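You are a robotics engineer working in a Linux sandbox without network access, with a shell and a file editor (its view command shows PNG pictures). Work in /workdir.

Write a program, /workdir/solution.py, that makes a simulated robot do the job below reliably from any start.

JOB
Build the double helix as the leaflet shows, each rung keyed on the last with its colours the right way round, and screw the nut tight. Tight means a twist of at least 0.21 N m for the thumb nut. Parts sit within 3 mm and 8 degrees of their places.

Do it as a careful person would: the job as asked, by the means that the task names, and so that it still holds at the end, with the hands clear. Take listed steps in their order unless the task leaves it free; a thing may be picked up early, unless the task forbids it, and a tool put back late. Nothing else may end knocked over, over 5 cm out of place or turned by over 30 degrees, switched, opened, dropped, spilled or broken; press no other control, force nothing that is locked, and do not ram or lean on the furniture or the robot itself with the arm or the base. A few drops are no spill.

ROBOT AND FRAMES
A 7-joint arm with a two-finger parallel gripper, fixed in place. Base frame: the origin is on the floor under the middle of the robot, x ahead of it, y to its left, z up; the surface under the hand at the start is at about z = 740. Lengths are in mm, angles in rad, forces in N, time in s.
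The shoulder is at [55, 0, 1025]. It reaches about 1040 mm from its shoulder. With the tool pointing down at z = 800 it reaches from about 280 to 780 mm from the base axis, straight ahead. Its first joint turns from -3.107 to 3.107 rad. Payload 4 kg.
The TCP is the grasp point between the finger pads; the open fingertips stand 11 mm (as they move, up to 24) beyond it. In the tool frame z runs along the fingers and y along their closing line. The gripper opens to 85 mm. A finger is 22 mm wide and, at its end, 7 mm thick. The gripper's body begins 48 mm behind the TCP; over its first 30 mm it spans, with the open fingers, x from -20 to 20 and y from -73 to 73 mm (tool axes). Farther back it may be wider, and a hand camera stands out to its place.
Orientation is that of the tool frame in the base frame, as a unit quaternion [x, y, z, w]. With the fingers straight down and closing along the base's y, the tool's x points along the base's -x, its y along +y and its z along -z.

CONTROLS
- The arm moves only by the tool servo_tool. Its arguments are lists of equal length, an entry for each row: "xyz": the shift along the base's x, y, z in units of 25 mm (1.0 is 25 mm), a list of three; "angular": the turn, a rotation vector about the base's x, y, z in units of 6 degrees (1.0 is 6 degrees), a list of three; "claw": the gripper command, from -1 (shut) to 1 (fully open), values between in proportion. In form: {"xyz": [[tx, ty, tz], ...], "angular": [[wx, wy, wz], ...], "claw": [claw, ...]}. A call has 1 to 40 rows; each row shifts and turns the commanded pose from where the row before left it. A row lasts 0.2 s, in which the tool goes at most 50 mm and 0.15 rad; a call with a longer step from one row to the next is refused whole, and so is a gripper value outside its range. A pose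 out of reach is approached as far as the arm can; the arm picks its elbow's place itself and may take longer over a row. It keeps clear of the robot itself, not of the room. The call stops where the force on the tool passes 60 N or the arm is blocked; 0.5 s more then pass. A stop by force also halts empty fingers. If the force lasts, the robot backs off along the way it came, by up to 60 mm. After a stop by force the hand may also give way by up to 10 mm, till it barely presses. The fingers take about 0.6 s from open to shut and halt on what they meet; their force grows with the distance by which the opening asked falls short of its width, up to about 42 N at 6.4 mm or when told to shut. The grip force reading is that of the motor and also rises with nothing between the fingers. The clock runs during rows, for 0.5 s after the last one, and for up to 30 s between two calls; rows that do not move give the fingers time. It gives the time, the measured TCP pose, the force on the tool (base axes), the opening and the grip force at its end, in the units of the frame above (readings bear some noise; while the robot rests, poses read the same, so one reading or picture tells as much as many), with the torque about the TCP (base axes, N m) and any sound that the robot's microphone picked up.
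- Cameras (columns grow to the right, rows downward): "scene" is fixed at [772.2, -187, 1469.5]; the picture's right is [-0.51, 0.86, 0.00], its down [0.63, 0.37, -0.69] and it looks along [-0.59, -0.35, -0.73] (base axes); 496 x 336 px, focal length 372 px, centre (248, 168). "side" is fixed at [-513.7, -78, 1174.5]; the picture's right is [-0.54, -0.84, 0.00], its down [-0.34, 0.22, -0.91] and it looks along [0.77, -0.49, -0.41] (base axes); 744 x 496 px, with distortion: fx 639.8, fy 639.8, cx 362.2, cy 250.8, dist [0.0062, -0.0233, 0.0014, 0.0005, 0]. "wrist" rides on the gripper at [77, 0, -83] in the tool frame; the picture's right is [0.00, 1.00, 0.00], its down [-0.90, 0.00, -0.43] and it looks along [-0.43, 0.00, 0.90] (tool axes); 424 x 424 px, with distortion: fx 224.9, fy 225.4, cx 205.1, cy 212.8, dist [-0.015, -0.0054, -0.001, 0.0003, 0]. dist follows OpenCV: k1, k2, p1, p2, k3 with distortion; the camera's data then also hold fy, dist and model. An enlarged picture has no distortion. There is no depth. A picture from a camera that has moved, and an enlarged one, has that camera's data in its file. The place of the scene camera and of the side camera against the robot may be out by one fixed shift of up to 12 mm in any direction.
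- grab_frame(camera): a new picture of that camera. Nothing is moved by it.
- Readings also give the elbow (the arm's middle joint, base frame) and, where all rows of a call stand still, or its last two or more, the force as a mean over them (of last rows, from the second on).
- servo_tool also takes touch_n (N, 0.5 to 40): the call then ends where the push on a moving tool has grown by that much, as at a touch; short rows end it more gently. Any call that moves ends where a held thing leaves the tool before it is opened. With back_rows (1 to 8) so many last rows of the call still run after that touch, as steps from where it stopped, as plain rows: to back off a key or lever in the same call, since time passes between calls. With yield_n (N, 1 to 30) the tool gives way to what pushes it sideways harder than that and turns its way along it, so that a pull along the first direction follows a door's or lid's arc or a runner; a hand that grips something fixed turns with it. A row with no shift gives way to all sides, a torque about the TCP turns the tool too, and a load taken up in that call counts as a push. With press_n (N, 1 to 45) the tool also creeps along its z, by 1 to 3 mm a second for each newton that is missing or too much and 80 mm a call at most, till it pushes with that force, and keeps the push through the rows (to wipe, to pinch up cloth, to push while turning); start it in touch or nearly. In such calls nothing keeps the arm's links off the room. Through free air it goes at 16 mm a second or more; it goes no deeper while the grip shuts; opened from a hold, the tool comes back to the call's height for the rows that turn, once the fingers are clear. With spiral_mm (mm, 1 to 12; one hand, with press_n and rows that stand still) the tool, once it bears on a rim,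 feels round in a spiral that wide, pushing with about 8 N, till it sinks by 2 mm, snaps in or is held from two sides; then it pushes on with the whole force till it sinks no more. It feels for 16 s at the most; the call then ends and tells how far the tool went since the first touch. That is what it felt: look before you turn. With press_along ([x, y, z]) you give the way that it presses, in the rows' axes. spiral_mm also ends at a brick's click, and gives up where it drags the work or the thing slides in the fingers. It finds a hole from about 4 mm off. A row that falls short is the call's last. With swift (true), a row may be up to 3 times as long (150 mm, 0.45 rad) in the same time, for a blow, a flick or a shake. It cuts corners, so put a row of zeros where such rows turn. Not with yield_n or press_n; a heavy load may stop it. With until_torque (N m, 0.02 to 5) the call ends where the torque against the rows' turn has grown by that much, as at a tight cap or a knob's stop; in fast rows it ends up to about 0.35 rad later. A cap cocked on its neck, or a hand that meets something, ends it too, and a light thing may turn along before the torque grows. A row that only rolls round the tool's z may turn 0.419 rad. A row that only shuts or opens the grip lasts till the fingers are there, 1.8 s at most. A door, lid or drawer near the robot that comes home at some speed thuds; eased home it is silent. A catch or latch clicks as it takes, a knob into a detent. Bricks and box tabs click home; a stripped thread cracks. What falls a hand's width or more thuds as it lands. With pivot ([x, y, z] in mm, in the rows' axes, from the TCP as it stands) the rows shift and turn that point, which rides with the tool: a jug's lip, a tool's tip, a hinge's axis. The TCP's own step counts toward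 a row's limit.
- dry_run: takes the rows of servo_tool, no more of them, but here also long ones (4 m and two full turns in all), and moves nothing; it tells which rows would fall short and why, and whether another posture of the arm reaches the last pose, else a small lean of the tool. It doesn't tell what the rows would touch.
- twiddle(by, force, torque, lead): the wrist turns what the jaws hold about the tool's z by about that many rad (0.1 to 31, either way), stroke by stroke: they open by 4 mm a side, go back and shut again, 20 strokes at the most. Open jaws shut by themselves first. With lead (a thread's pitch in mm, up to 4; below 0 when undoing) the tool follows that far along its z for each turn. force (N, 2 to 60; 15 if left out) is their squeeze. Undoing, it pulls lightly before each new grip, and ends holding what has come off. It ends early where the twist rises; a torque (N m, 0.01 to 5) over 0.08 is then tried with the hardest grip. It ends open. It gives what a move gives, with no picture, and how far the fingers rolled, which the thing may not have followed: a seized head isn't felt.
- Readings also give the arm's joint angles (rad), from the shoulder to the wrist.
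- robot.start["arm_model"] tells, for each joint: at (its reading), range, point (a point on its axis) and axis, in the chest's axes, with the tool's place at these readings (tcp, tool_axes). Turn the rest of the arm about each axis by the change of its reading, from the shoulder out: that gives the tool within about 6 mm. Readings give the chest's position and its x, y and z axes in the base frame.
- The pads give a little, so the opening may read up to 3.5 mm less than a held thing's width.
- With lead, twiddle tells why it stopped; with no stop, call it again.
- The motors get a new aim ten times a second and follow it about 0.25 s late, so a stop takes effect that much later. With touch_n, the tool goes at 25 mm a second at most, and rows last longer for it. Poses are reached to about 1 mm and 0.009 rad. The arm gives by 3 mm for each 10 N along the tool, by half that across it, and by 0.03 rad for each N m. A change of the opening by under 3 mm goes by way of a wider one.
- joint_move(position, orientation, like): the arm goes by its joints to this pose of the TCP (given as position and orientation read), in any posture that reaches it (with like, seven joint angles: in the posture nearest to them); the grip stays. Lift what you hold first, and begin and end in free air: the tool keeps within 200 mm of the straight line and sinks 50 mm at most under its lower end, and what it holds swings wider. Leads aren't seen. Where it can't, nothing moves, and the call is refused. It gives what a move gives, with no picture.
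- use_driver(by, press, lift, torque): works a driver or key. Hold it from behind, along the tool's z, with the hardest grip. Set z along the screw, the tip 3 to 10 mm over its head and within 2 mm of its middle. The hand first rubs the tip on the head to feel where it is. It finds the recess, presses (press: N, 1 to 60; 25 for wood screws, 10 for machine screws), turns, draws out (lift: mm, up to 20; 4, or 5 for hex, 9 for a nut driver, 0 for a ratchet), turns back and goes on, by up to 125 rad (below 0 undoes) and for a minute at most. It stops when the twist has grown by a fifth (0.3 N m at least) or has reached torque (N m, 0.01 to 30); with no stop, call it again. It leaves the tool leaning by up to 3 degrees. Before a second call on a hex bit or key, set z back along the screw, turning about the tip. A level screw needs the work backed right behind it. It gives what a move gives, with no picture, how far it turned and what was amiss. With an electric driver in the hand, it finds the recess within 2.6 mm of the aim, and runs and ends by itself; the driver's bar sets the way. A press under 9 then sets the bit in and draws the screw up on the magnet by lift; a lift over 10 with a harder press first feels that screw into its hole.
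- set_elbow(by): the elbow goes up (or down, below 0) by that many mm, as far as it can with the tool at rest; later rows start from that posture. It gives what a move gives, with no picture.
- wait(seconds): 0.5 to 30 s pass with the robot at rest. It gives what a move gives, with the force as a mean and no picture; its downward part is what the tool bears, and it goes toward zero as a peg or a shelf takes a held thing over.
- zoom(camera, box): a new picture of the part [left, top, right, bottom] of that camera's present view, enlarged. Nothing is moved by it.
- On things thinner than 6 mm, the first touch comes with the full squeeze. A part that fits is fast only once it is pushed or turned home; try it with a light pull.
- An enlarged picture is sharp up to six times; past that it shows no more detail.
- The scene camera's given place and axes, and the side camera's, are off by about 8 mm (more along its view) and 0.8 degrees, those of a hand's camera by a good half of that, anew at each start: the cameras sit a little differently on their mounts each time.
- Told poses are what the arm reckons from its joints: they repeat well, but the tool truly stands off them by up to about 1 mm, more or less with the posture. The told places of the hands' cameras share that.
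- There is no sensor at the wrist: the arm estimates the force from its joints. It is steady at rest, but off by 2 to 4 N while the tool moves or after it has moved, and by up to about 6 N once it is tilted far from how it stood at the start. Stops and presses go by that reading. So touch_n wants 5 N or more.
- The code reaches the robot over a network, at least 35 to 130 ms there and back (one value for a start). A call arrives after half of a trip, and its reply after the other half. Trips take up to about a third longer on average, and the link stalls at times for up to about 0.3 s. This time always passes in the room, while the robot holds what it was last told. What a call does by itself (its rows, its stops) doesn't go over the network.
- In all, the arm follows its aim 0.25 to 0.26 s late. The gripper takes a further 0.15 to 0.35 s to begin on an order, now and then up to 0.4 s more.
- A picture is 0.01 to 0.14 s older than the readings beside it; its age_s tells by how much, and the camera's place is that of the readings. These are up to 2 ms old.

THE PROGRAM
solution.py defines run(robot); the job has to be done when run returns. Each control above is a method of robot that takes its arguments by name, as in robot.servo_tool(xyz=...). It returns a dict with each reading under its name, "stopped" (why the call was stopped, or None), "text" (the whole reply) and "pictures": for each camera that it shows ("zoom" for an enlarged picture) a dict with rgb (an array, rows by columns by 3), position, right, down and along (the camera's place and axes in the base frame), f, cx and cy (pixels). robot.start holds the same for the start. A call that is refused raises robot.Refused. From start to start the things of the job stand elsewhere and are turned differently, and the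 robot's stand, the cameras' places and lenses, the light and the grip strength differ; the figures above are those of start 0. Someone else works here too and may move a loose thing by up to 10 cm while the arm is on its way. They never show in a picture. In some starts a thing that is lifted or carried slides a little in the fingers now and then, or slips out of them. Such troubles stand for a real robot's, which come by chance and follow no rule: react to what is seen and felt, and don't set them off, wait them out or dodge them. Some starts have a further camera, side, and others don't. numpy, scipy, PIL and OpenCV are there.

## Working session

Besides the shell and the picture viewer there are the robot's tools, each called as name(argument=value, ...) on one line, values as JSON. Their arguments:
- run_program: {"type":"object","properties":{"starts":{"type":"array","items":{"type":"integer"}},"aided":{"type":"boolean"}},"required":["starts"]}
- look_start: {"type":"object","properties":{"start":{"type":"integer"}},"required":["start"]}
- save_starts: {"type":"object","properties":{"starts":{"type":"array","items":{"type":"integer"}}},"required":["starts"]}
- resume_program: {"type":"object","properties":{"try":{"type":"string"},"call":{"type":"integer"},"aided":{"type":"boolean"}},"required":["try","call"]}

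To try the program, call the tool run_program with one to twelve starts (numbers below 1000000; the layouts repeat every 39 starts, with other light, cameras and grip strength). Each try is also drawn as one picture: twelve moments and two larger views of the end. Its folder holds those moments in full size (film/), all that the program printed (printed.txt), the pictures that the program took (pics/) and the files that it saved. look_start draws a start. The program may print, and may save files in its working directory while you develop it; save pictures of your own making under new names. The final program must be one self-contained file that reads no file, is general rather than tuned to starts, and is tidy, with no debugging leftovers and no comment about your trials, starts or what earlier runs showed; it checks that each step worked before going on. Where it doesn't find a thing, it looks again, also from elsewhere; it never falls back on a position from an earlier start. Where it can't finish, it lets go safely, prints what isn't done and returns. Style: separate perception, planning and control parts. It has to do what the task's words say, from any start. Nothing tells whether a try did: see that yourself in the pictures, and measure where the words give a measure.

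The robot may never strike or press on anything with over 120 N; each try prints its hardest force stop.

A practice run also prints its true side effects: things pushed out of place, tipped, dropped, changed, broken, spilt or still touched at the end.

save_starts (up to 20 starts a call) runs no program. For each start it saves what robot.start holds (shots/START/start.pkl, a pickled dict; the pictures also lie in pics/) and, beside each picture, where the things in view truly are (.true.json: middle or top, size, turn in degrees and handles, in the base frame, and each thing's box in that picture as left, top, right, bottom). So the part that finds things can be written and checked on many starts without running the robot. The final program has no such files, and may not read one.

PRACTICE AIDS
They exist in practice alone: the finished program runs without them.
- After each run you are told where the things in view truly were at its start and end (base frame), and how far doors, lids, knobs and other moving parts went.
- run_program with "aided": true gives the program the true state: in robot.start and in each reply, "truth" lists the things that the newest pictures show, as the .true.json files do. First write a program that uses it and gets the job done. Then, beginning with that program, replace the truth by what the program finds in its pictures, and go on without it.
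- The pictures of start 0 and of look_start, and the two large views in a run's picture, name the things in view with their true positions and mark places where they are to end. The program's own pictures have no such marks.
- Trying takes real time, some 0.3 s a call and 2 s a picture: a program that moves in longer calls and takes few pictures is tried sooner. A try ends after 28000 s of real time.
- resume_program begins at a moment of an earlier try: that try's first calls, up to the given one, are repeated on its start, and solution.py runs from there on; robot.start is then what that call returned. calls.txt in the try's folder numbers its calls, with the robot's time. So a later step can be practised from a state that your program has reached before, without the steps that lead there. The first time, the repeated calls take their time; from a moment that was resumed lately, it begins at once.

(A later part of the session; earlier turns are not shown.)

```bash
cd /workdir; cat src/h_control.py src/i_job.py
```

```text
# --------------------------------------------------------------------------
# Control: the hand and the cameras
# --------------------------------------------------------------------------

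class Hand:
    """Moves the tool. `aim` follows the commanded pose and `pose` the measured one."""

    def __init__(self, robot):
        self.robot, self.claw = robot, 1.0
        self.take(robot.start, anchor=True)

    def take(self, reply, anchor=False):
        self.reply = reply
        self.pose = Pose(reply["position"], Rotation.from_quat(reply["orientation"]).as_matrix())
        self.opening, self.roll = reply["opening"], reply["joint angles"][6]
        if anchor:
            self.aim = self.pose

    def follow(self, poses, step=40.0, **options):
        """Go through the poses, in rows of at most `step` mm. Tells whether the last one was reached."""
        shifts, turns, last = [], [], self.aim
        for pose in poses:
            shift, spin = pose.p - last.p, rotvec(pose.R @ last.R.T)
            count = int(max(np.linalg.norm(shift) / step, np.linalg.norm(spin) / 0.14)) + 1
            shifts += [(shift / count / 25).tolist()] * count
            turns += [(spin / count / np.radians(6)).tolist()] * count
            last = pose
        self.aim = last
        for i in range(0, len(shifts), 40):
            rows = shifts[i:i + 40]
            self.take(self.robot.servo_tool(xyz=rows, angular=turns[i:i + 40], claw=[self.claw] * len(rows),
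                                            **options))
            if self.reply["stopped"]:
                break
        distance, angle = self.pose.gap(self.aim)
        if self.reply["stopped"] or distance > 3 or angle > 0.03:
            self.aim = self.pose
            return False
        return True

    def go(self, pose, step=25.0):
        return self.follow([pose], step)

    def steer(self, pose, step=10.0):
        """A move through free air; part of what the tool misses by is made up in the next move."""
        reached = self.go(pose, step)
        self.aim = Pose(self.aim.p + 0.6 * (self.pose.p - self.aim.p),
                        turn(0.4 * rotvec(self.pose.R @ self.aim.R.T)) @ self.aim.R)
        return reached

    def feel(self, pose, step, force):
        """A straight move that ends at a touch. Tells whether it got through without one."""
        start = self.aim
        if self.follow([pose], step, touch_n=force):
            return True
        if "row's line" in (self.reply["stopped"] or ""):
            way = pose.p - start.p
            share = (self.pose.p - start.p) @ way / max(way @ way, 1e-9)
            spin = np.clip(share, 0, 1) * rotvec(pose.R @ start.R.T)
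            self.aim = Pose(start.p + share * way, turn(spin) @ start.R)
        return False

    def settle(self):
        self.take(self.robot.wait(seconds=0.6))

    def open_to(self, opening):
        self.claw = float(np.clip(opening / 42.5 - 1, -1, 1))
        still = [[0.0, 0.0, 0.0]] * 2
        self.take(self.robot.servo_tool(xyz=still, angular=still, claw=[self.claw] * 2))

    def shut(self):
        self.open_to(0)

    def twiddle(self, by, torque):
        """Turn the nut; the fingers end open. Tells whether the twist rose to that torque."""
        self.take(self.robot.twiddle(by=by, force=15, torque=torque, lead=np.sign(by) * THREAD_PITCH), anchor=True)
        self.claw = self.opening / 42.5 - 1
        return "torque asked for" in (self.reply["stopped"] or "")


class Eyes:
    """Takes pictures; those of the wrist camera come with the calibrated mount and the fingers' outline."""

    def __init__(self, robot, hand):
        self.robot, self.hand = robot, hand
        self.mount, self.calibrated = Pose(), False
        self.first = View(robot.start["pictures"]["wrist"])
        self.camera = hand.pose.inv() @ self.first.told

    def wrist_view(self, picture, screens):
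        fingers = finger_screens(self.hand.opening, 1.0 if self.calibrated else 9.0)
        return View(picture, self.mount, [(fingers, self.hand.pose), *screens])

    def frame(self, camera="wrist", screens=()):
        picture = self.robot.grab_frame(camera=camera)["pictures"][camera]
        return self.wrist_view(picture, screens) if camera == "wrist" else View(picture)

    def close_up(self, points, margin, screens=()):
        """An enlarged picture of the wrist camera around the points, with `margin` mm to spare."""
        local = (self.hand.pose @ self.camera @ self.mount).inv()(np.atleast_2d(points))
        uv, spare = self.first.pixels(local), margin * self.first.f / np.maximum(local[:, 2:], 30)
        low, high = (uv - spare).min(0), (uv + spare).max(0)
        size = np.array(self.first.rgb.shape[1::-1])
        side = np.clip((high - low).max(), size.max() / 6, size.min())
        corner = np.clip((low + high - side) / 2, 0, size - side)
        box = np.clip([*corner, *(corner + side)], 0, size.max()).round(1).tolist()
        return self.wrist_view(self.robot.zoom(camera="wrist", box=box)["pictures"]["zoom"], screens)
# --------------------------------------------------------------------------
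# The job
# --------------------------------------------------------------------------

SNUG, TIGHT = 0.3, 0.38     # N m: the nut is run down to the first twist and checked with the second
MOST_STEPS = 120
MOST_SETBACKS = 8           # in a row, without another part going on


class Setback(Exception):
    """A step did not work out; the message tells what was seen or felt."""


class Builder:
    def __init__(self, robot):
        self.robot = robot
        self.hand = Hand(robot)
        self.eyes = Eyes(robot, self.hand)
        self.reach = Reach(robot.start)
        self.scene = Scene()
        self.look = Lookout(self.eyes, self.scene)
        self.middle = self.first_glance()
        self.views = []
        self.held = self.load = None        # the part in the fingers and its pose in the tool frame
        self.threaded = None                # the kind of a part that may be on the rod, but is not yet proven
        self.stale = True                   # whether the table has to be looked over again
        self.tight = False

    # ---- moving about

    def travel(self, goal):
        hand = self.hand
        for _ in range(3):
            load = self.load if self.held is not None and self.held.kind != "nut" else None
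            legs = route(self.scene, self.reach, hand.aim, hand.roll, goal, hand.opening, load)
            if legs is None:
                raise Setback("there is no clear way for the hand")
            arrived = hand.follow([pose for leg in legs for pose in leg + leg[-1:]])
            hand.settle()
            trace("travel", arrived, hand, self.reach.posture(goal))
            self.check_grip()
            if arrived:
                return
        raise Setback("the hand did not get where it was sent")

    def rise(self, by):
        self.hand.go(self.reach.within(self.hand.aim.raised(by)))

    # ---- finding things

    def first_glance(self):
        """The bearing of the work from the shoulder, as the fixed camera shows it."""
        view, ahead = self.eyes.frame("scene"), self.hand.pose.p
        found = [(pose, q) for _, pose, q in find_rungs(view, TABLE_Z, ahead, 850)]
        places = [pose.p for pose, q in found + find_stand(view, TABLE_Z, ahead, 850) if q > 0.6] or [ahead]
        facing = bearing(ahead - self.reach.shoulder)
        sides = [wrap(bearing(p - self.reach.shoulder) - facing) for p in places]
        return facing + float(np.mean(np.percentile(sides, (10, 90))))

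    def survey(self):
        """Look over the table, from more and more places until nothing is missing."""
        scene, look, hand = self.scene, self.look, self.hand
        poses = viewpoints(self.reach, scene.table, self.middle)
        if poses[2].gap(hand.pose)[0] < poses[0].gap(hand.pose)[0]:
            poses[:3] = poses[2::-1]
        self.views, stands, nut = [], [], None
        for pose in poses:
            self.travel(pose)
            if hand.opening < 80:
                hand.open_to(85)
            view = self.eyes.frame()
            self.views.append(view)
            stands += look.stands(view, view.pose.p, 400)
            nut = nut or look.nut(view, view.pose.p, 400)
            stand, q = max(stands, key=lambda f: f[1], default=(None, 0))
            if q >= SURE and (scene.stand is None or np.linalg.norm(stand.p - scene.stand.p) > 12):
                scene.stand = Pose.flat((*stand.p[:2], scene.table), stand.yaw)
            if len(self.views) >= 3 and scene.stand is not None:
                scene.things = [nut] if nut else []
                look.take_stock(self.views)
                if not scene.missing():
                    break
        if scene.stand is None:
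            raise Setback("the stand is not to be seen")
        scene.mark_ground(self.reach.shoulder)
        self.stale = False

    def calibrate(self):
        """Find the wrist camera's true place from views of the stand from all sides."""
        sightings = []
        for pose in calibration_poses(self.reach, self.scene.stand):
            self.travel(pose)
            sightings += filter(None, [self.look.stand()])
        if len(sightings) < 4:
            raise Setback("the stand was not seen from all sides")
        mount, stand, misses = calibrate(sightings, self.scene.stand)
        trace("mount", mount, stand, misses)
        if max(misses) > 0.7:
            raise Setback("the views of the stand do not agree")
        self.eyes.mount, self.eyes.calibrated = mount, True
        self.scene.stand, self.scene.table = stand, stand.p[2]
        for view in self.views:
            view.mount = mount
        self.look.take_stock(self.views)

    # ---- taking and putting down

    def check_grip(self):
        if self.held is not None and self.hand.opening < self.held.width - 6:
            raise Setback(f"the fingers have closed: the {self.held.name} is out of them")

    def measure_load(self):
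        self.check_grip()
        load = self.look.held(self.held, self.load)
        if load is None:
            raise Setback(f"the {self.held.name} is not seen in the fingers")
        self.load = load

    def grasp(self, part, grip):
        """Come down on a part that has just been measured, and shut the fingers on it."""
        hand = self.hand
        hand.steer(grip.raised(28), 20)
        hand.steer(grip.raised(24))
        if not hand.feel(grip, 6, 10):
            raise Setback(f"the fingers met something over the {part.name}")
        hand.shut()
        trace("shut", hand)
        if abs(hand.opening - part.width) > 3.5:
            raise Setback(f"the fingers did not close on the {part.name}")
        self.held, self.load = part, hand.pose.inv() @ part.pose

    def take(self, thing, kind):
        """Pick a part up from the table: the nut, or a rung by its arm of that colour."""
        scene, reach = self.scene, self.reach
        self.hand.open_to(thing.opening)
        grip = best_grip(scene, reach, thing, kind)
        if grip is not None:
            self.travel(reach.within(grip.raised(HOVER)))
            self.look.neighbours(thing.pose.p)
            if not self.look.measure(thing):
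                raise Setback(f"the {thing.name} is not where it was seen")
            grip = best_grip(scene, reach, thing, kind)
        if grip is None:
            raise Setback(f"there is no way for the hand to take the {thing.name}")
        if np.greater(grip.raised(HOVER).gap(self.hand.pose), (30, 0.3)).any():
            self.travel(reach.within(grip.raised(HOVER)))
        self.grasp(Thing(kind, thing.by_arm(kind)), grip)
        scene.things = [t for t in scene.things if t is not thing]
        self.hand.go(grip.raised(30), 10)
        self.measure_load()

    def put_down(self, keep_off=()):
        """Lay the held part on a bare place of the table from which it can be taken in any way."""
        hand, thing = self.hand, self.held
        grips = [nut_grip(0)] if thing.kind == "nut" else [HALF_TURN @ RUNG_GRIP]
        spot = free_spot(self.scene, self.reach, thing, [self.load.inv(), *grips], hand.pose.p, keep_off)
        if spot is None:
            raise Setback(f"there is no room to lay the {thing.name} down")
        self.travel(self.reach.within(spot.raised(HOVER) @ self.load.inv()))
        self.load = self.look.held(thing, self.load) or self.load
        hand.go(spot.raised(35) @ self.load.inv())
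        hand.feel(spot.raised(-1.5) @ self.load.inv(), 4, 7)
        trace("put", hand, spot.inv() @ hand.pose @ self.load)
        self.stale |= (hand.pose @ self.load).p[2] > self.scene.table + 3
        hand.open_to(thing.opening)
        thing.pose, self.held = spot, None
        self.scene.things.append(thing)
        self.rise(HOVER)

    def free_hand(self):
        """After a setback: take a part that is still held off the rod and lay it down, and come clear."""
        hand = self.hand
        if self.held is not None and hand.opening < self.held.width - 6:
            self.held = None
        if self.held is not None:
            if self.threaded and self.height() < ROD_TOP + 10:
                if not hand.feel(hand.aim.raised(ROD_TOP + 25 - self.height()), 5, 20):
                    self.check_grip()
                    self.held = None
        if self.held is not None:
            self.threaded = None
            self.put_down()
        elif hand.claw == -1:
            hand.open_to(max(hand.opening + 10, 24))
            self.rise(45)

    # ---- the stand

    def shift_stand(self):
        """Lift the stand by its rod to where the hand can work on it, if it is not there yet."""
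        scene, hand = self.scene, self.hand
        goal = stand_place(scene, self.reach)
        trace("shift stand", scene.stand, goal)
        if goal is None:
            raise Setback("there is no place for the stand where the hand can work on it")
        way = [(Drum(80, 0, 60), scene.stand.shifted(s * (goal.p - scene.stand.p))) for s in (0.5, 1)]
        for thing in scene.things:
            if any(solid.distance(at.inv()(thing.pose(thing.spine))).min() < 12 for solid, at in way):
                kinds = [k for k in thing.ends if best_grip(scene, self.reach, thing, k) is not None]
                self.take(thing, (kinds or thing.ends)[0])
                self.put_down(way)
                return
        hand.open_to(RUNG_OPENING)
        grip = rod_grip(scene, self.reach)
        self.travel(grip.shifted(-45 * grip.R[:, 2]))
        if self.look.stand() is None or rod_grip(scene, self.reach).gap(grip)[0] > 10:
            raise Setback("the stand is not where it was")
        grip = rod_grip(scene, self.reach)
        hand.steer(grip.shifted(-30 * grip.R[:, 2]))
        if not hand.feel(grip, 5, 8):
            raise Setback("the fingers met something at the rod")
        hand.shut()
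        trace("rod", hand)
        if abs(hand.opening - 8) > 3.5:
            raise Setback("the fingers did not close on the rod")
        there = grip.shifted(goal.p - scene.stand.p)
        hand.follow([grip.raised(9), grip.raised(9), there.raised(9), there.raised(9), there], 3)
        trace("rod there", hand)
        hand.open_to(RUNG_OPENING)
        scene.stand = scene.stand.shifted((hand.pose.p - grip.p) * (1, 1, 0))
        hand.go(hand.aim.shifted(-45 * grip.R[:, 2]))
        if self.look.stand() is None:
            raise Setback("the stand is not where it was put")

    def height(self):
        """How high the held part is on the stand."""
        return (self.hand.pose @ self.load).p[2] - self.scene.stand.p[2]

    def over_tip(self, place):
        """Bring the held part just over the rod's tip. `place(z)` is its pose at that height of the stand."""
        hand, scene = self.hand, self.scene
        for _ in range(3):
            before = scene.stand
            self.travel(self.reach.within(place(ROD_TOP + LOOK) @ self.load.inv()))
            self.measure_load()
            if self.look.stand([(self.held.model, hand.pose @ self.load)]) is None:
                raise Setback("the stand is not where it was")
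            if scene.stand.gap(before)[0] < 10:
                break
            if not stand_is_workable(scene, self.reach):
                raise Setback("the stand has moved out of the hand's reach")
        for heights in ((22, 12), (7, 3)):
            if not fit_for_rod(self.held, self.load):
                raise Setback(f"the {self.held.name} has slid in the fingers")
            for height in heights:
                hand.steer(place(ROD_TOP + height) @ self.load.inv())
            if height > 3:
                self.measure_load()
        trace("over tip", hand, place(ROD_TOP + 3).inv() @ hand.pose @ self.load)

    def thread(self, place, depth, force):
        """Set the held part on the rod, its underside at least `depth` below the tip."""
        for _ in range(3):
            self.over_tip(place)
            self.threaded = self.held.kind
            self.hand.feel(place(ROD_TOP - depth - 4) @ self.load.inv(), 3, force)
            self.measure_load()
            trace("threaded", self.hand, self.height())
            if self.height() < ROD_TOP - depth:
                return
            self.hand.go(self.hand.aim.raised(25), 10)
        raise Setback(f"the {self.held.name} does not go onto the rod")

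    # ---- the rungs

    def lower_rung(self, place):
        """Carry the rung down the rod until its slot is over the keys below."""
        hand, bottom = self.hand, seat(self.scene.levels).p[2]
        ease = np.zeros(3)
        for _ in range(5):
            through = hand.feel(place(bottom + 8).shifted(ease) @ self.load.inv(), 5, 14)
            trace("slide", hand, self.height())
            self.measure_load()
            if through:
                break
            ease += np.clip(0.15 * np.array(hand.reply["force"]), -0.6, 0.6) * (1, 1, 0)
            hand.go(place(self.height() + 2).shifted(ease) @ self.load.inv(), 3)
        else:
            raise Setback("the rung sticks on the rod")
        for yaw in (0, 0.05, -0.05, 0.11, -0.11):
            turned = Pose.flat((0, 0, 0), yaw) @ self.load.inv()
            hand.go(place(bottom + 6) @ turned, 3)
            hand.feel(place(bottom - 2) @ turned, 2, 7)
            self.measure_load()
            trace("seat", hand, self.height() - bottom)
            if self.height() < bottom + 1.5:
                return
        raise Setback("the rung does not go down over the keys")

    def add_rung(self):
        scene, level = self.scene, self.scene.levels
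        choice = choose_rung(scene, self.reach)
        if choice is None:
            raise Setback(f"no {STRAND[level]} and {PARTNER[STRAND[level]]} rung is within reach")
        rung, colour, direct = choice
        trace("level", level, colour, direct, rung.pose)
        self.take(rung, colour if direct else PARTNER[colour])
        if not direct or not fit_for_rod(self.held, self.load):
            self.put_down()
            return

        def place(z):
            return scene.stand @ Pose.flat(UP * z, strand_end(level, colour).yaw)

        self.thread(place, 8, 10)
        self.lower_rung(place)
        self.hand.open_to(24)
        self.held = None
        self.hand.go(self.hand.aim.raised(45))

    def check_rung(self):
        """Count the rung that went onto the rod if it sits in its place; else take it off again."""
        scene, hand, colour = self.scene, self.hand, self.threaded
        home = scene.stand @ strand_end(scene.levels, colour)
        if (home @ RUNG_GRIP).raised(45).gap(hand.pose)[0] > 12:
            hand.open_to(24)
            self.travel((home @ RUNG_GRIP).raised(45))
        rung = self.look.on_rod(home)
        if rung is not None and rung.kind == colour and np.less(rung.pose.gap(home), (2, 0.09)).all():
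            scene.levels, self.threaded = scene.levels + 1, None
            hand.go(hand.aim.shifted(home.R[:, 0] * 30))
        elif rung is None:
            self.threaded = None
            raise Setback("no rung is seen in its place on the rod")
        else:
            ends = [Thing(kind, rung.by_arm(kind)) for kind in rung.ends]
            part = min(ends, key=lambda end: carry_cost(scene, self.reach, end.pose))
            self.travel((part.pose @ RUNG_GRIP).raised(45))
            self.grasp(part, part.pose @ RUNG_GRIP)
            raise Setback("the rung does not sit in its place")

    # ---- the nut

    def add_nut(self):
        scene, hand = self.scene, self.hand
        nut = next((t for t in scene.things if t.kind == "nut"), None)
        if nut is None:
            raise Setback("the nut is not to be seen")
        self.take(nut, "nut")
        if not fit_for_rod(self.held, self.load):
            self.put_down()
            return
        yaw = bearing(scene.stand.p - self.reach.shoulder) - self.load.inv().yaw
        self.thread(lambda z: Pose.flat(scene.stand.p + UP * z, yaw), 4.5, 6)
        hand.twiddle(2 * np.pi, SNUG)
        self.held = None

    def screw_nut(self):
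        """Run the nut down and tighten it, setting the fingers true to it before each call."""
        scene, hand = self.scene, self.hand
        upright = nut_grip(bearing(scene.stand.p - self.reach.shoulder))
        if hand.pose.gap(Pose(scene.stand(UP * (ROD_TOP + 16)), hand.pose.R))[0] > 12:
            hand.open_to(NUT_OPENING)
            self.travel(self.reach.within(upright.shifted(scene.stand(UP * (ROD_TOP + 25)))))
        last, firm = np.inf, False
        for _ in range(12):
            nut = self.look.nut_on_rod()
            if nut is None:
                self.threaded = None
                raise Setback("the nut is not seen on the rod")
            height = nut.p[2] - scene.stand.p[2]
            seated = height < NUT_SEAT + 0.8
            trace("nut", height, hand)
            if firm and height > last - 0.3 and not seated:
                hand.twiddle(-np.pi / 2, SNUG)
            axes = tool_axes(hand.pose.yaw)
            hand.steer(Pose(nut.p + upright.p, axes), 5)
            check = firm and seated
            firm, last = hand.twiddle(0.5 if check else 12, TIGHT if check else SNUG), height
            if check and firm:
                self.tight = True
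                self.rise(90)
                return
        raise Setback("the nut does not come tight")

    # ---- the whole

    def step(self):
        scene = self.scene
        if self.held is not None or self.hand.claw == -1:
            self.free_hand()
        elif self.threaded == "nut":
            self.screw_nut()
        elif self.threaded:
            self.check_rung()
        elif self.stale:
            self.survey()
        elif not self.eyes.calibrated:
            self.calibrate()
        elif not stand_is_workable(scene, self.reach):
            self.shift_stand()
        elif scene.levels < len(STRAND):
            self.add_rung()
        else:
            self.add_nut()

    def build(self):
        setbacks = 0
        for _ in range(MOST_STEPS):
            levels = self.scene.levels
            try:
                self.step()
            except (Setback, self.robot.Refused) as setback:
                print(f"Setback: {setback}.")
                self.stale, setbacks = True, setbacks + 1
            setbacks *= self.scene.levels == levels
            if self.tight or setbacks > MOST_SETBACKS:
                break

    def stop(self):
        """Let go safely and come clear."""
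        try:
            self.free_hand()
        except (Setback, self.robot.Refused):
            if self.held is not None:
                self.hand.feel(self.hand.aim.raised(self.scene.table + 27 - self.hand.aim.p[2]), 5, 7)
            self.hand.open_to(self.hand.opening + 12)
        self.rise(80)


def run(robot):
    builder = Builder(robot)
    builder.build()
    if builder.tight:
        print("Done: all rungs sit in their places and the nut is tight.")
    else:
        builder.stop()
        print(f"Not done: {len(STRAND) - builder.scene.levels} rungs are not in place and the nut is not tight.")
```

```bash
cd /workdir; cat src/d_view.py src/e_detect.py src/f_calib.py
```

```text
# --------------------------------------------------------------------------
# Perception: pictures and edge fitting
# --------------------------------------------------------------------------

class View:
    """A picture without distortion and the pose of its camera (x right, y down, z along)."""

    def __init__(self, picture, mount=None, screens=()):
        rgb, self.f = np.asarray(picture["rgb"]), float(picture["f"])
        self.centre = np.array([picture["cx"], picture["cy"]], float) - 0.5
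        if picture.get("dist") is not None:
            lens = np.array([[self.f, 0, self.centre[0]], [0, picture.get("fy", self.f), self.centre[1]], [0, 0, 1]])
            plain = lens.copy()
            plain[1, 1] = self.f
            rgb = cv2.undistort(rgb, lens, np.array(picture["dist"], float), None, plain)
        self.rgb = rgb.astype(np.float32)
        axes = np.array([picture["right"], picture["down"], picture["along"]], float).T
        self.told = Pose(picture["position"], Rotation.from_matrix(axes).as_matrix())
        self.mount = mount or Pose()
        self.screens = list(screens)

    @property
    def pose(self):
        return self.told @ self.mount

    def behind(self, screens):
        """The same view, with more known things in the way."""
        view = copy.copy(self)
        view.screens = self.screens + list(screens)
        return view

    def pixels(self, local):
        return self.centre + self.f * local[..., :2] / np.maximum(local[..., 2:], 1e-3)

    def project(self, points):
        return self.pixels(self.pose.inv()(points))

    def rays(self, uv):
        uv = (np.asarray(uv, float) - self.centre) / self.f
        return unit(np.concatenate([uv, np.ones_like(uv[..., :1])], -1) @ self.pose.R.T)

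    def on_plane(self, uv, z):
        rays, eye = self.rays(uv), self.pose.p
        return eye + rays * ((z - eye[2]) / np.minimum(rays[..., 2:], -1e-3))

    def shows(self, points, border=2.0):
        """Which points lie in the picture and are not behind something known."""
        points = np.atleast_2d(points)
        local = self.pose.inv()(points)
        uv = self.pixels(local)
        size = np.array(self.rgb.shape[1::-1]) - 1
        ok = (local[:, 2] > 1) & (uv > border).all(1) & (uv < size - border).all(1)
        for shapes, pose in self.screens:
            back = pose.inv()
            ok &= ~hidden_by(shapes, back(points), back(self.pose.p), 0.0)
        return ok

    def sample(self, uv, image=None):
        uv = np.asarray(uv, np.float32)
        return cv2.remap(self.rgb if image is None else image, uv[..., 0], uv[..., 1], cv2.INTER_LINEAR,
                         borderMode=cv2.BORDER_REPLICATE)


class Match:
    """The edges of a placed model, each paired with the edge found near it in one view."""

    def __init__(self, view, shapes, pose, reach_mm):
        self.view = view
        points, tangents = visible_outline(shapes, pose.inv()(view.pose.p))
        depth = np.linalg.norm(pose(points) - view.pose.p, axis=1)
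        self.scale = view.f / max(np.median(depth), 1.0)
        reach = int(np.clip(reach_mm * self.scale, 2.5, 70) + 0.5)
        keep = view.shows(pose(points), border=4)
        points, tangents = points[keep], tangents[keep]
        self.expected = len(points)
        uv = view.project(pose(points))
        along = unit(view.project(pose(points + 0.1 * tangents)) - uv)
        normal = along[:, ::-1] * [1, -1]
        offset, strength = self.search(uv, along, normal, reach) if len(points) else (np.zeros(0),) * 2
        found = strength > EDGE_CONTRAST
        self.points, self.normal = points[found], normal[found]
        self.target = (uv + offset[:, None] * normal)[found]
        self.weight = np.sqrt(np.minimum(strength[found] / (4 * EDGE_CONTRAST), 1))

    def search(self, uv, along, normal, reach):
        """Offset and contrast of the best edge on each normal."""
        s = np.arange(-reach - 4, reach + 4.1, 0.5)
        line = uv[:, None] + s[None, :, None] * normal[:, None]
        colour = np.mean([self.view.sample(line + k * along[:, None]) for k in (-2, -1, 0, 1, 2)], 0)
        slope = np.linalg.norm(ndimage.gaussian_filter1d(colour, 2.0, axis=1, order=1), axis=2) * 2
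        slope /= ndimage.uniform_filter1d(colour.mean(2), 13, axis=1) + 25
        peak = (slope >= np.roll(slope, 1, 1)) & (slope > np.roll(slope, -1, 1)) & (np.abs(s) <= reach)
        score = np.where(peak, np.minimum(slope, 6 * EDGE_CONTRAST + 0.1 * slope), 0)
        best = np.clip((score * np.exp(-0.8 * (s / reach) ** 2)).argmax(1), 1, len(s) - 2)
        rows = np.arange(len(uv))
        a, b, c = (slope[rows, best + k] for k in (-1, 0, 1))
        offset = s[best] + 0.25 * np.clip((a - c) / np.minimum(a - 2 * b + c, -1e-9), -2, 2)
        return offset, np.where(peak[rows, best], b, 0)

    def errors(self, pose, camera=None):
        """Pixels between each model edge and its partner."""
        local = ((camera or self.view.pose).inv() @ pose)(self.points)
        return ((self.view.pixels(local) - self.target) * self.normal).sum(1)


def robust_solve(residuals, steps, spread, prior=None, rounds=5):
    """Least squares that ignores stray edges. `residuals(x)` gives errors and their weights."""
    x = np.zeros(len(steps))
    e, w = residuals(x)
    J = np.stack([(residuals(d)[0] - e) / h for d, h in zip(np.diag(steps), steps)], 1)
    for k in range(rounds):
        c = w * w / (1 + (e / spread) ** 2) ** (1 if k < 2 else 2)
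        H, g = (J.T * c) @ J + 1e-9 * np.eye(len(x)), (J.T * c) @ e
        if prior is not None:
            stiffness, offset = prior
            H, g = H + np.diag(stiffness), g + stiffness * (x + offset)
        x = x - np.linalg.solve(H, g)
        e = residuals(x)[0]
    return x


def fit(views, shapes, start, reaches, slack):
    """Pull a model onto the edges in the views, searching ever closer (`reaches`, in mm).

    `slack` tells how far the model may leave `start` along and about its own axes.
    Returns the pose and the share of its outline that the pictures confirm.
    """
    pose, stiffness = start, 1 / np.asarray(slack, float) ** 2
    for reach in reaches:
        matches = [m for m in (Match(view, shapes, pose, reach) for view in views) if len(m.points)]
        if sum(len(m.points) for m in matches) < 12:
            return pose, 0.0
        spread = np.concatenate([np.full(len(m.points), max(0.4 * reach * m.scale, 0.7)) for m in matches])
        weight = np.concatenate([m.weight for m in matches]) / spread
        away = start.inv() @ pose

        def residuals(x):
            return np.concatenate([m.errors(pose @ Pose.step(x)) for m in matches]), weight

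        pose = pose @ Pose.step(robust_solve(residuals, [0.01] * 3 + [1e-4] * 3, spread,
                                             (stiffness, np.r_[away.p, rotvec(away.R)])))
    good = sum(int((np.abs(m.errors(pose)) < max(0.8, 0.18 * m.scale)).sum()) for m in matches)
    return pose, good / sum(m.expected for m in matches)
# --------------------------------------------------------------------------
# Perception: finding things on the table
# --------------------------------------------------------------------------

HUES = {"red": (345, 12), "orange": (20, 38), "yellow": (38, 62), "green": (95, 165),
        "blue": (200, 240), "purple": (252, 300)}
LYING = (30, 30, 0.3, 0.001, 0.001, 0.5)        # slack of a thing that lies flat on the table


class Colours:
    """Colour classes of a picture, with its grey tones as the measure of light and colour cast."""

    def __init__(self, rgb, valid):
        pixels = rgb[valid] if valid.sum() > 50 else rgb.reshape(-1, 3)
        greyish = pixels[(np.ptp(pixels, axis=1) < 0.3 * pixels.max(1)) & (pixels.mean(1) > 55)]
        grey = np.median(greyish if len(greyish) > 20 else pixels, axis=0) + 1e-3
        balanced = (rgb / grey).astype(np.float32)
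        self.hue, self.saturation, self.value = cv2.split(cv2.cvtColor(balanced, cv2.COLOR_RGB2HSV))
        self.valid = valid

    def mask(self, name):
        low, high = HUES[name]
        return self.valid & ((self.hue - low) % 360 <= (high - low) % 360) \
            & (self.saturation > 0.26) & (self.value > 0.3)


class TableMap(Colours):
    """A view redrawn as seen from straight above, true to scale at height z."""

    CELL = 2.0

    def __init__(self, view, z, centre, radius):
        self.origin, self.z = np.asarray(centre[:2]) - radius, z
        ticks = np.arange(0, 2 * radius, self.CELL)
        cells = np.stack(np.meshgrid(ticks, ticks), -1) / self.CELL
        points = self.place(cells)
        coarse = points[::3, ::3]
        valid = view.shows(coarse.reshape(-1, 3)).reshape(coarse.shape[:2])
        valid = np.repeat(np.repeat(valid, 3, 0), 3, 1)[:len(ticks), :len(ticks)]
        smooth = cv2.GaussianBlur(view.rgb, (0, 0), max(0.4 * self.CELL * view.f / (view.pose.p[2] - z), 0.3))
        super().__init__(view.sample(view.project(points), smooth), valid)

    def place(self, cells):
        xy = self.origin + np.asarray(cells, float) * self.CELL
        return np.concatenate([xy, np.full_like(xy[..., :1], self.z)], -1)

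    def arms(self, name):
        """Middles of the patches of a colour that may be a rung's arm, which its letter can cut in two."""
        mask, found = self.mask(name).astype(np.uint8), []
        mask &= cv2.blur(mask.astype(np.float32), (3, 3)) > 0.3
        for gap, smallest in ((9, 50), (3, 200)):
            labels, count = ndimage.label(cv2.dilate(mask, np.ones((gap, gap), np.uint8)))
            areas = np.bincount(labels[mask > 0], minlength=count + 1)[1:] * self.CELL ** 2
            for (rows, columns), area in zip(ndimage.find_objects(labels), areas):
                p = self.place(((columns.start + columns.stop - 1) / 2, (rows.start + rows.stop - 1) / 2))
                if smallest < area < 1100 and all(np.linalg.norm(p - q) > 5 for q in found):
                    found.append(p)
        return found

    def ring_share(self, mask, inner, outer):
        """For each cell, the share of the ring around it that the mask covers, and the share in view."""
        ticks = np.arange(-int(outer / self.CELL), int(outer / self.CELL) + 1) * self.CELL
        r = np.hypot(*np.meshgrid(ticks, ticks))
        ring = ((r >= inner) & (r <= outer)).astype(np.float32)
        covered, seen = (cv2.filter2D(m.astype(np.float32), -1, ring / ring.sum(), borderType=cv2.BORDER_CONSTANT)
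                         for m in (mask & self.valid, self.valid))
        return covered / np.maximum(seen, 0.05), seen

    def peaks(self, score, least, apart):
        top = ndimage.maximum_filter(score, int(2 * apart / self.CELL))
        rows, columns = np.nonzero((score == top) & (score > least))
        found = []
        for i in np.argsort(-score[rows, columns]):
            p = self.place((columns[i], rows[i]))
            if all(np.linalg.norm(p - q) > apart for q in found):
                found.append(p)
        return found

    def share_near(self, mask, point, radius):
        rows, columns = np.ogrid[:mask.shape[0], :mask.shape[1]]
        cell = (point[:2] - self.origin) / self.CELL
        near = np.hypot(columns - cell[0], rows - cell[1]) * self.CELL <= radius
        return float(mask[near].mean()) if near.any() else 0.0


def find_rungs(view, table, centre, radius):
    """(colour, pose, confidence) of each rung; the pose's x points along the arm of that colour."""
    chart, found = TableMap(view, table + 13, centre, radius), []
    for colour in ("red", "green"):
        for a, b in itertools.product(chart.arms(colour), chart.arms(PARTNER[colour])):
            if 46 < np.linalg.norm(a - b) < 74:
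                guess = Pose.flat((a + b) / 2 - UP * 13, bearing(a - b))
                found.append((colour, *fit([view], RUNG, guess, (5, 4, 2.5, 1.5), LYING)))
    return found


def find_stand(view, table, centre, radius):
    """(pose, confidence) of each dark disc of the stand's size that bears an orange label."""
    chart, found = TableMap(view, table + 12, centre, radius), []
    dark = (chart.value < 0.68) & (chart.saturation < 0.35)
    rim, seen = chart.ring_share(dark, 58, 67)
    score = (rim - chart.ring_share(dark, 82, 92)[0]) * (seen > 0.55)
    rows, columns = np.nonzero(chart.mask("orange"))
    orange = chart.place(np.stack([columns, rows], 1))
    for p in chart.peaks(score, 0.35, 80)[:3]:
        r = np.linalg.norm(orange - p, axis=1)
        label = orange[(r > 30) & (r < 68)] - p
        if len(label) * chart.CELL ** 2 < 120:
            continue
        yaw = bearing(np.median(label, axis=0)) + np.pi / 2
        guesses = [Pose.flat(p - UP * 12, yaw + d) for d in (0, -0.2, 0.2)]
        found.append(max((fit([view], STAND_BASE, g, (9, 6, 4, 2.5, 1.5), (30, 30, 5, 0.001, 0.001, 0.5))
                          for g in guesses), key=lambda f: f[1]))
    return found


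def find_nuts(view, table, centre, radius):
    """(pose, confidence) of each dark spot of the nut's size on bare table."""
    chart = TableMap(view, table + 12, centre, radius)
    dark = (chart.value < 0.62) & (chart.saturation < 0.4)
    bare = (chart.value > 0.66) & (chart.value < 1.3) & (chart.saturation < 0.2)
    core, seen = chart.ring_share(dark, 0, 13)
    around, seen_around = chart.ring_share(bare, 30, 40)
    score = np.minimum(core, around + 0.2) * (seen > 0.95) * (seen_around > 0.6)
    score = cv2.GaussianBlur(score + 0.3 * chart.ring_share(dark, 0, 24)[0] * (score > 0.6), (0, 0), 1.0)
    return [fit([view], NUT, Pose.flat(p - UP * 12, 0), (5, 3, 2), LYING) for p in chart.peaks(score, 0.8, 40)[:6]]


def leaflet_pattern():
    """Sample points on and before the leaflet, and how bright each is (1 is the bare table)."""
    paper = [leaflet_point(np.linspace(-195, 195, 9), 14), leaflet_point(np.linspace(-195, 195, 9), 108),
             leaflet_point(-198, np.linspace(40, 280, 6)), leaflet_point(198, np.linspace(40, 280, 6)),
             leaflet_point(np.linspace(140, 195, 3), 310)]
    ink = leaflet_point([-164, -164, 25, 25, 138, 118, 158, 138, 138], [222, 214, 30, 50, 50, 50, 50, 30, 70])
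    table = [(x, -16, 0) for x in np.linspace(-195, 195, 9)] + [(x, y, 0) for x in (-230, 230) for y in (-5, 12)]
    points = np.vstack(paper + [ink, table])
    return points, np.repeat([1.4, 0.55, 1.0], [sum(map(len, paper)), len(ink), len(table)])


def find_leaflet(views, table, centre, radius):
    """The pose at which the leaflet's pattern agrees best with the views, and how well."""
    points, expected = leaflet_pattern()
    lights = []
    for view in views:
        colours = Colours(view.rgb, np.ones(view.rgb.shape[:2], bool))
        lights.append(cv2.GaussianBlur(colours.value * (1 - colours.saturation), (0, 0), view.f / 250))

    def agreement(places, yaw):
        total, votes = np.zeros(len(places)), np.zeros(len(places))
        world = (places[:, None] + Pose.flat((0, 0, 0), yaw)(points)).reshape(-1, 3)
        for view, light in zip(views, lights):
            seen = view.shows(world).reshape(len(places), -1).astype(np.float32)
            seen *= ((view.pose.p - places) @ Pose.flat((0, 0, 0), yaw)((0, -0.808, 0.589)) > 50)[:, None]
            value = view.sample(view.project(world).reshape(len(places), -1, 2), light)
            n = seen.sum(1, keepdims=True) + 1e-6
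            a, b = ((v - (v * seen).sum(1, keepdims=True) / n) * seen for v in (value, expected[None]))
            share = n[:, 0] / len(points)
            weight = share * (share > 0.5)
            total += weight * (a * b).sum(1) / np.sqrt(((a * a).sum(1) + 0.1) * ((b * b).sum(1) + 0.1))
            votes += weight
        return total / (votes + 0.25)

    def best_of(middle, span, step, yaws):
        ticks = np.arange(-span, span + step / 2, step)
        places = np.array([(middle[0] + x, middle[1] + y, table) for x in ticks for y in ticks])
        scores = [agreement(places, yaw) for yaw in yaws]
        return sorted(((s.max(), places[s.argmax()], yaw) for s, yaw in zip(scores, yaws)), key=lambda c: -c[0])

    rough = best_of(centre, radius, 16, np.arange(0, 2 * np.pi, 0.09))[:5]
    score, place, yaw = max((best_of(p, 18, 3, yaw + np.arange(-0.09, 0.1, 0.015))[0] for _, p, yaw in rough),
                            key=lambda c: c[0])
    return Pose.flat(place, yaw), float(score)
# --------------------------------------------------------------------------
# Perception: where the wrist camera really sits
# --------------------------------------------------------------------------

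def calibrate(sightings, stand):
    """Solve for the camera's offset on its mount and the stand's pose.

    `sightings` pairs the views from one place with the stand's pose as fitted to them alone.
    Returns the mount, the stand and, for each place, how far (mm) its views still disagree.
    """
    places = [[m for m in (Match(view, STAND, pose, 0.5) for view in views) if len(m.points)]
              for views, pose in sightings]

    def placed(x):
        return Pose.step(x), Pose.flat(stand.p + x[6:9], stand.yaw + x[9])

    def misses(x):
        mount, model = placed(x)
        return [np.concatenate([m.errors(model, m.view.told @ mount) / m.scale for m in place]) for place in places]

    stiffness = 1 / np.array([5, 5, 5, 0.01, 0.01, 0.01, 50, 50, 0.6, 1]) ** 2
    offset = np.r_[np.zeros(8), stand.p[2] - TABLE_Z, 0]
    x = robust_solve(lambda x: (np.concatenate(misses(x)), 0.7), [0.01] * 3 + [1e-4] * 3 + [0.01] * 3 + [1e-4],
                     4.0, (stiffness, offset), rounds=8)
    return (*placed(x), [float(np.percentile(np.abs(m), 80)) for m in misses(x)])
```

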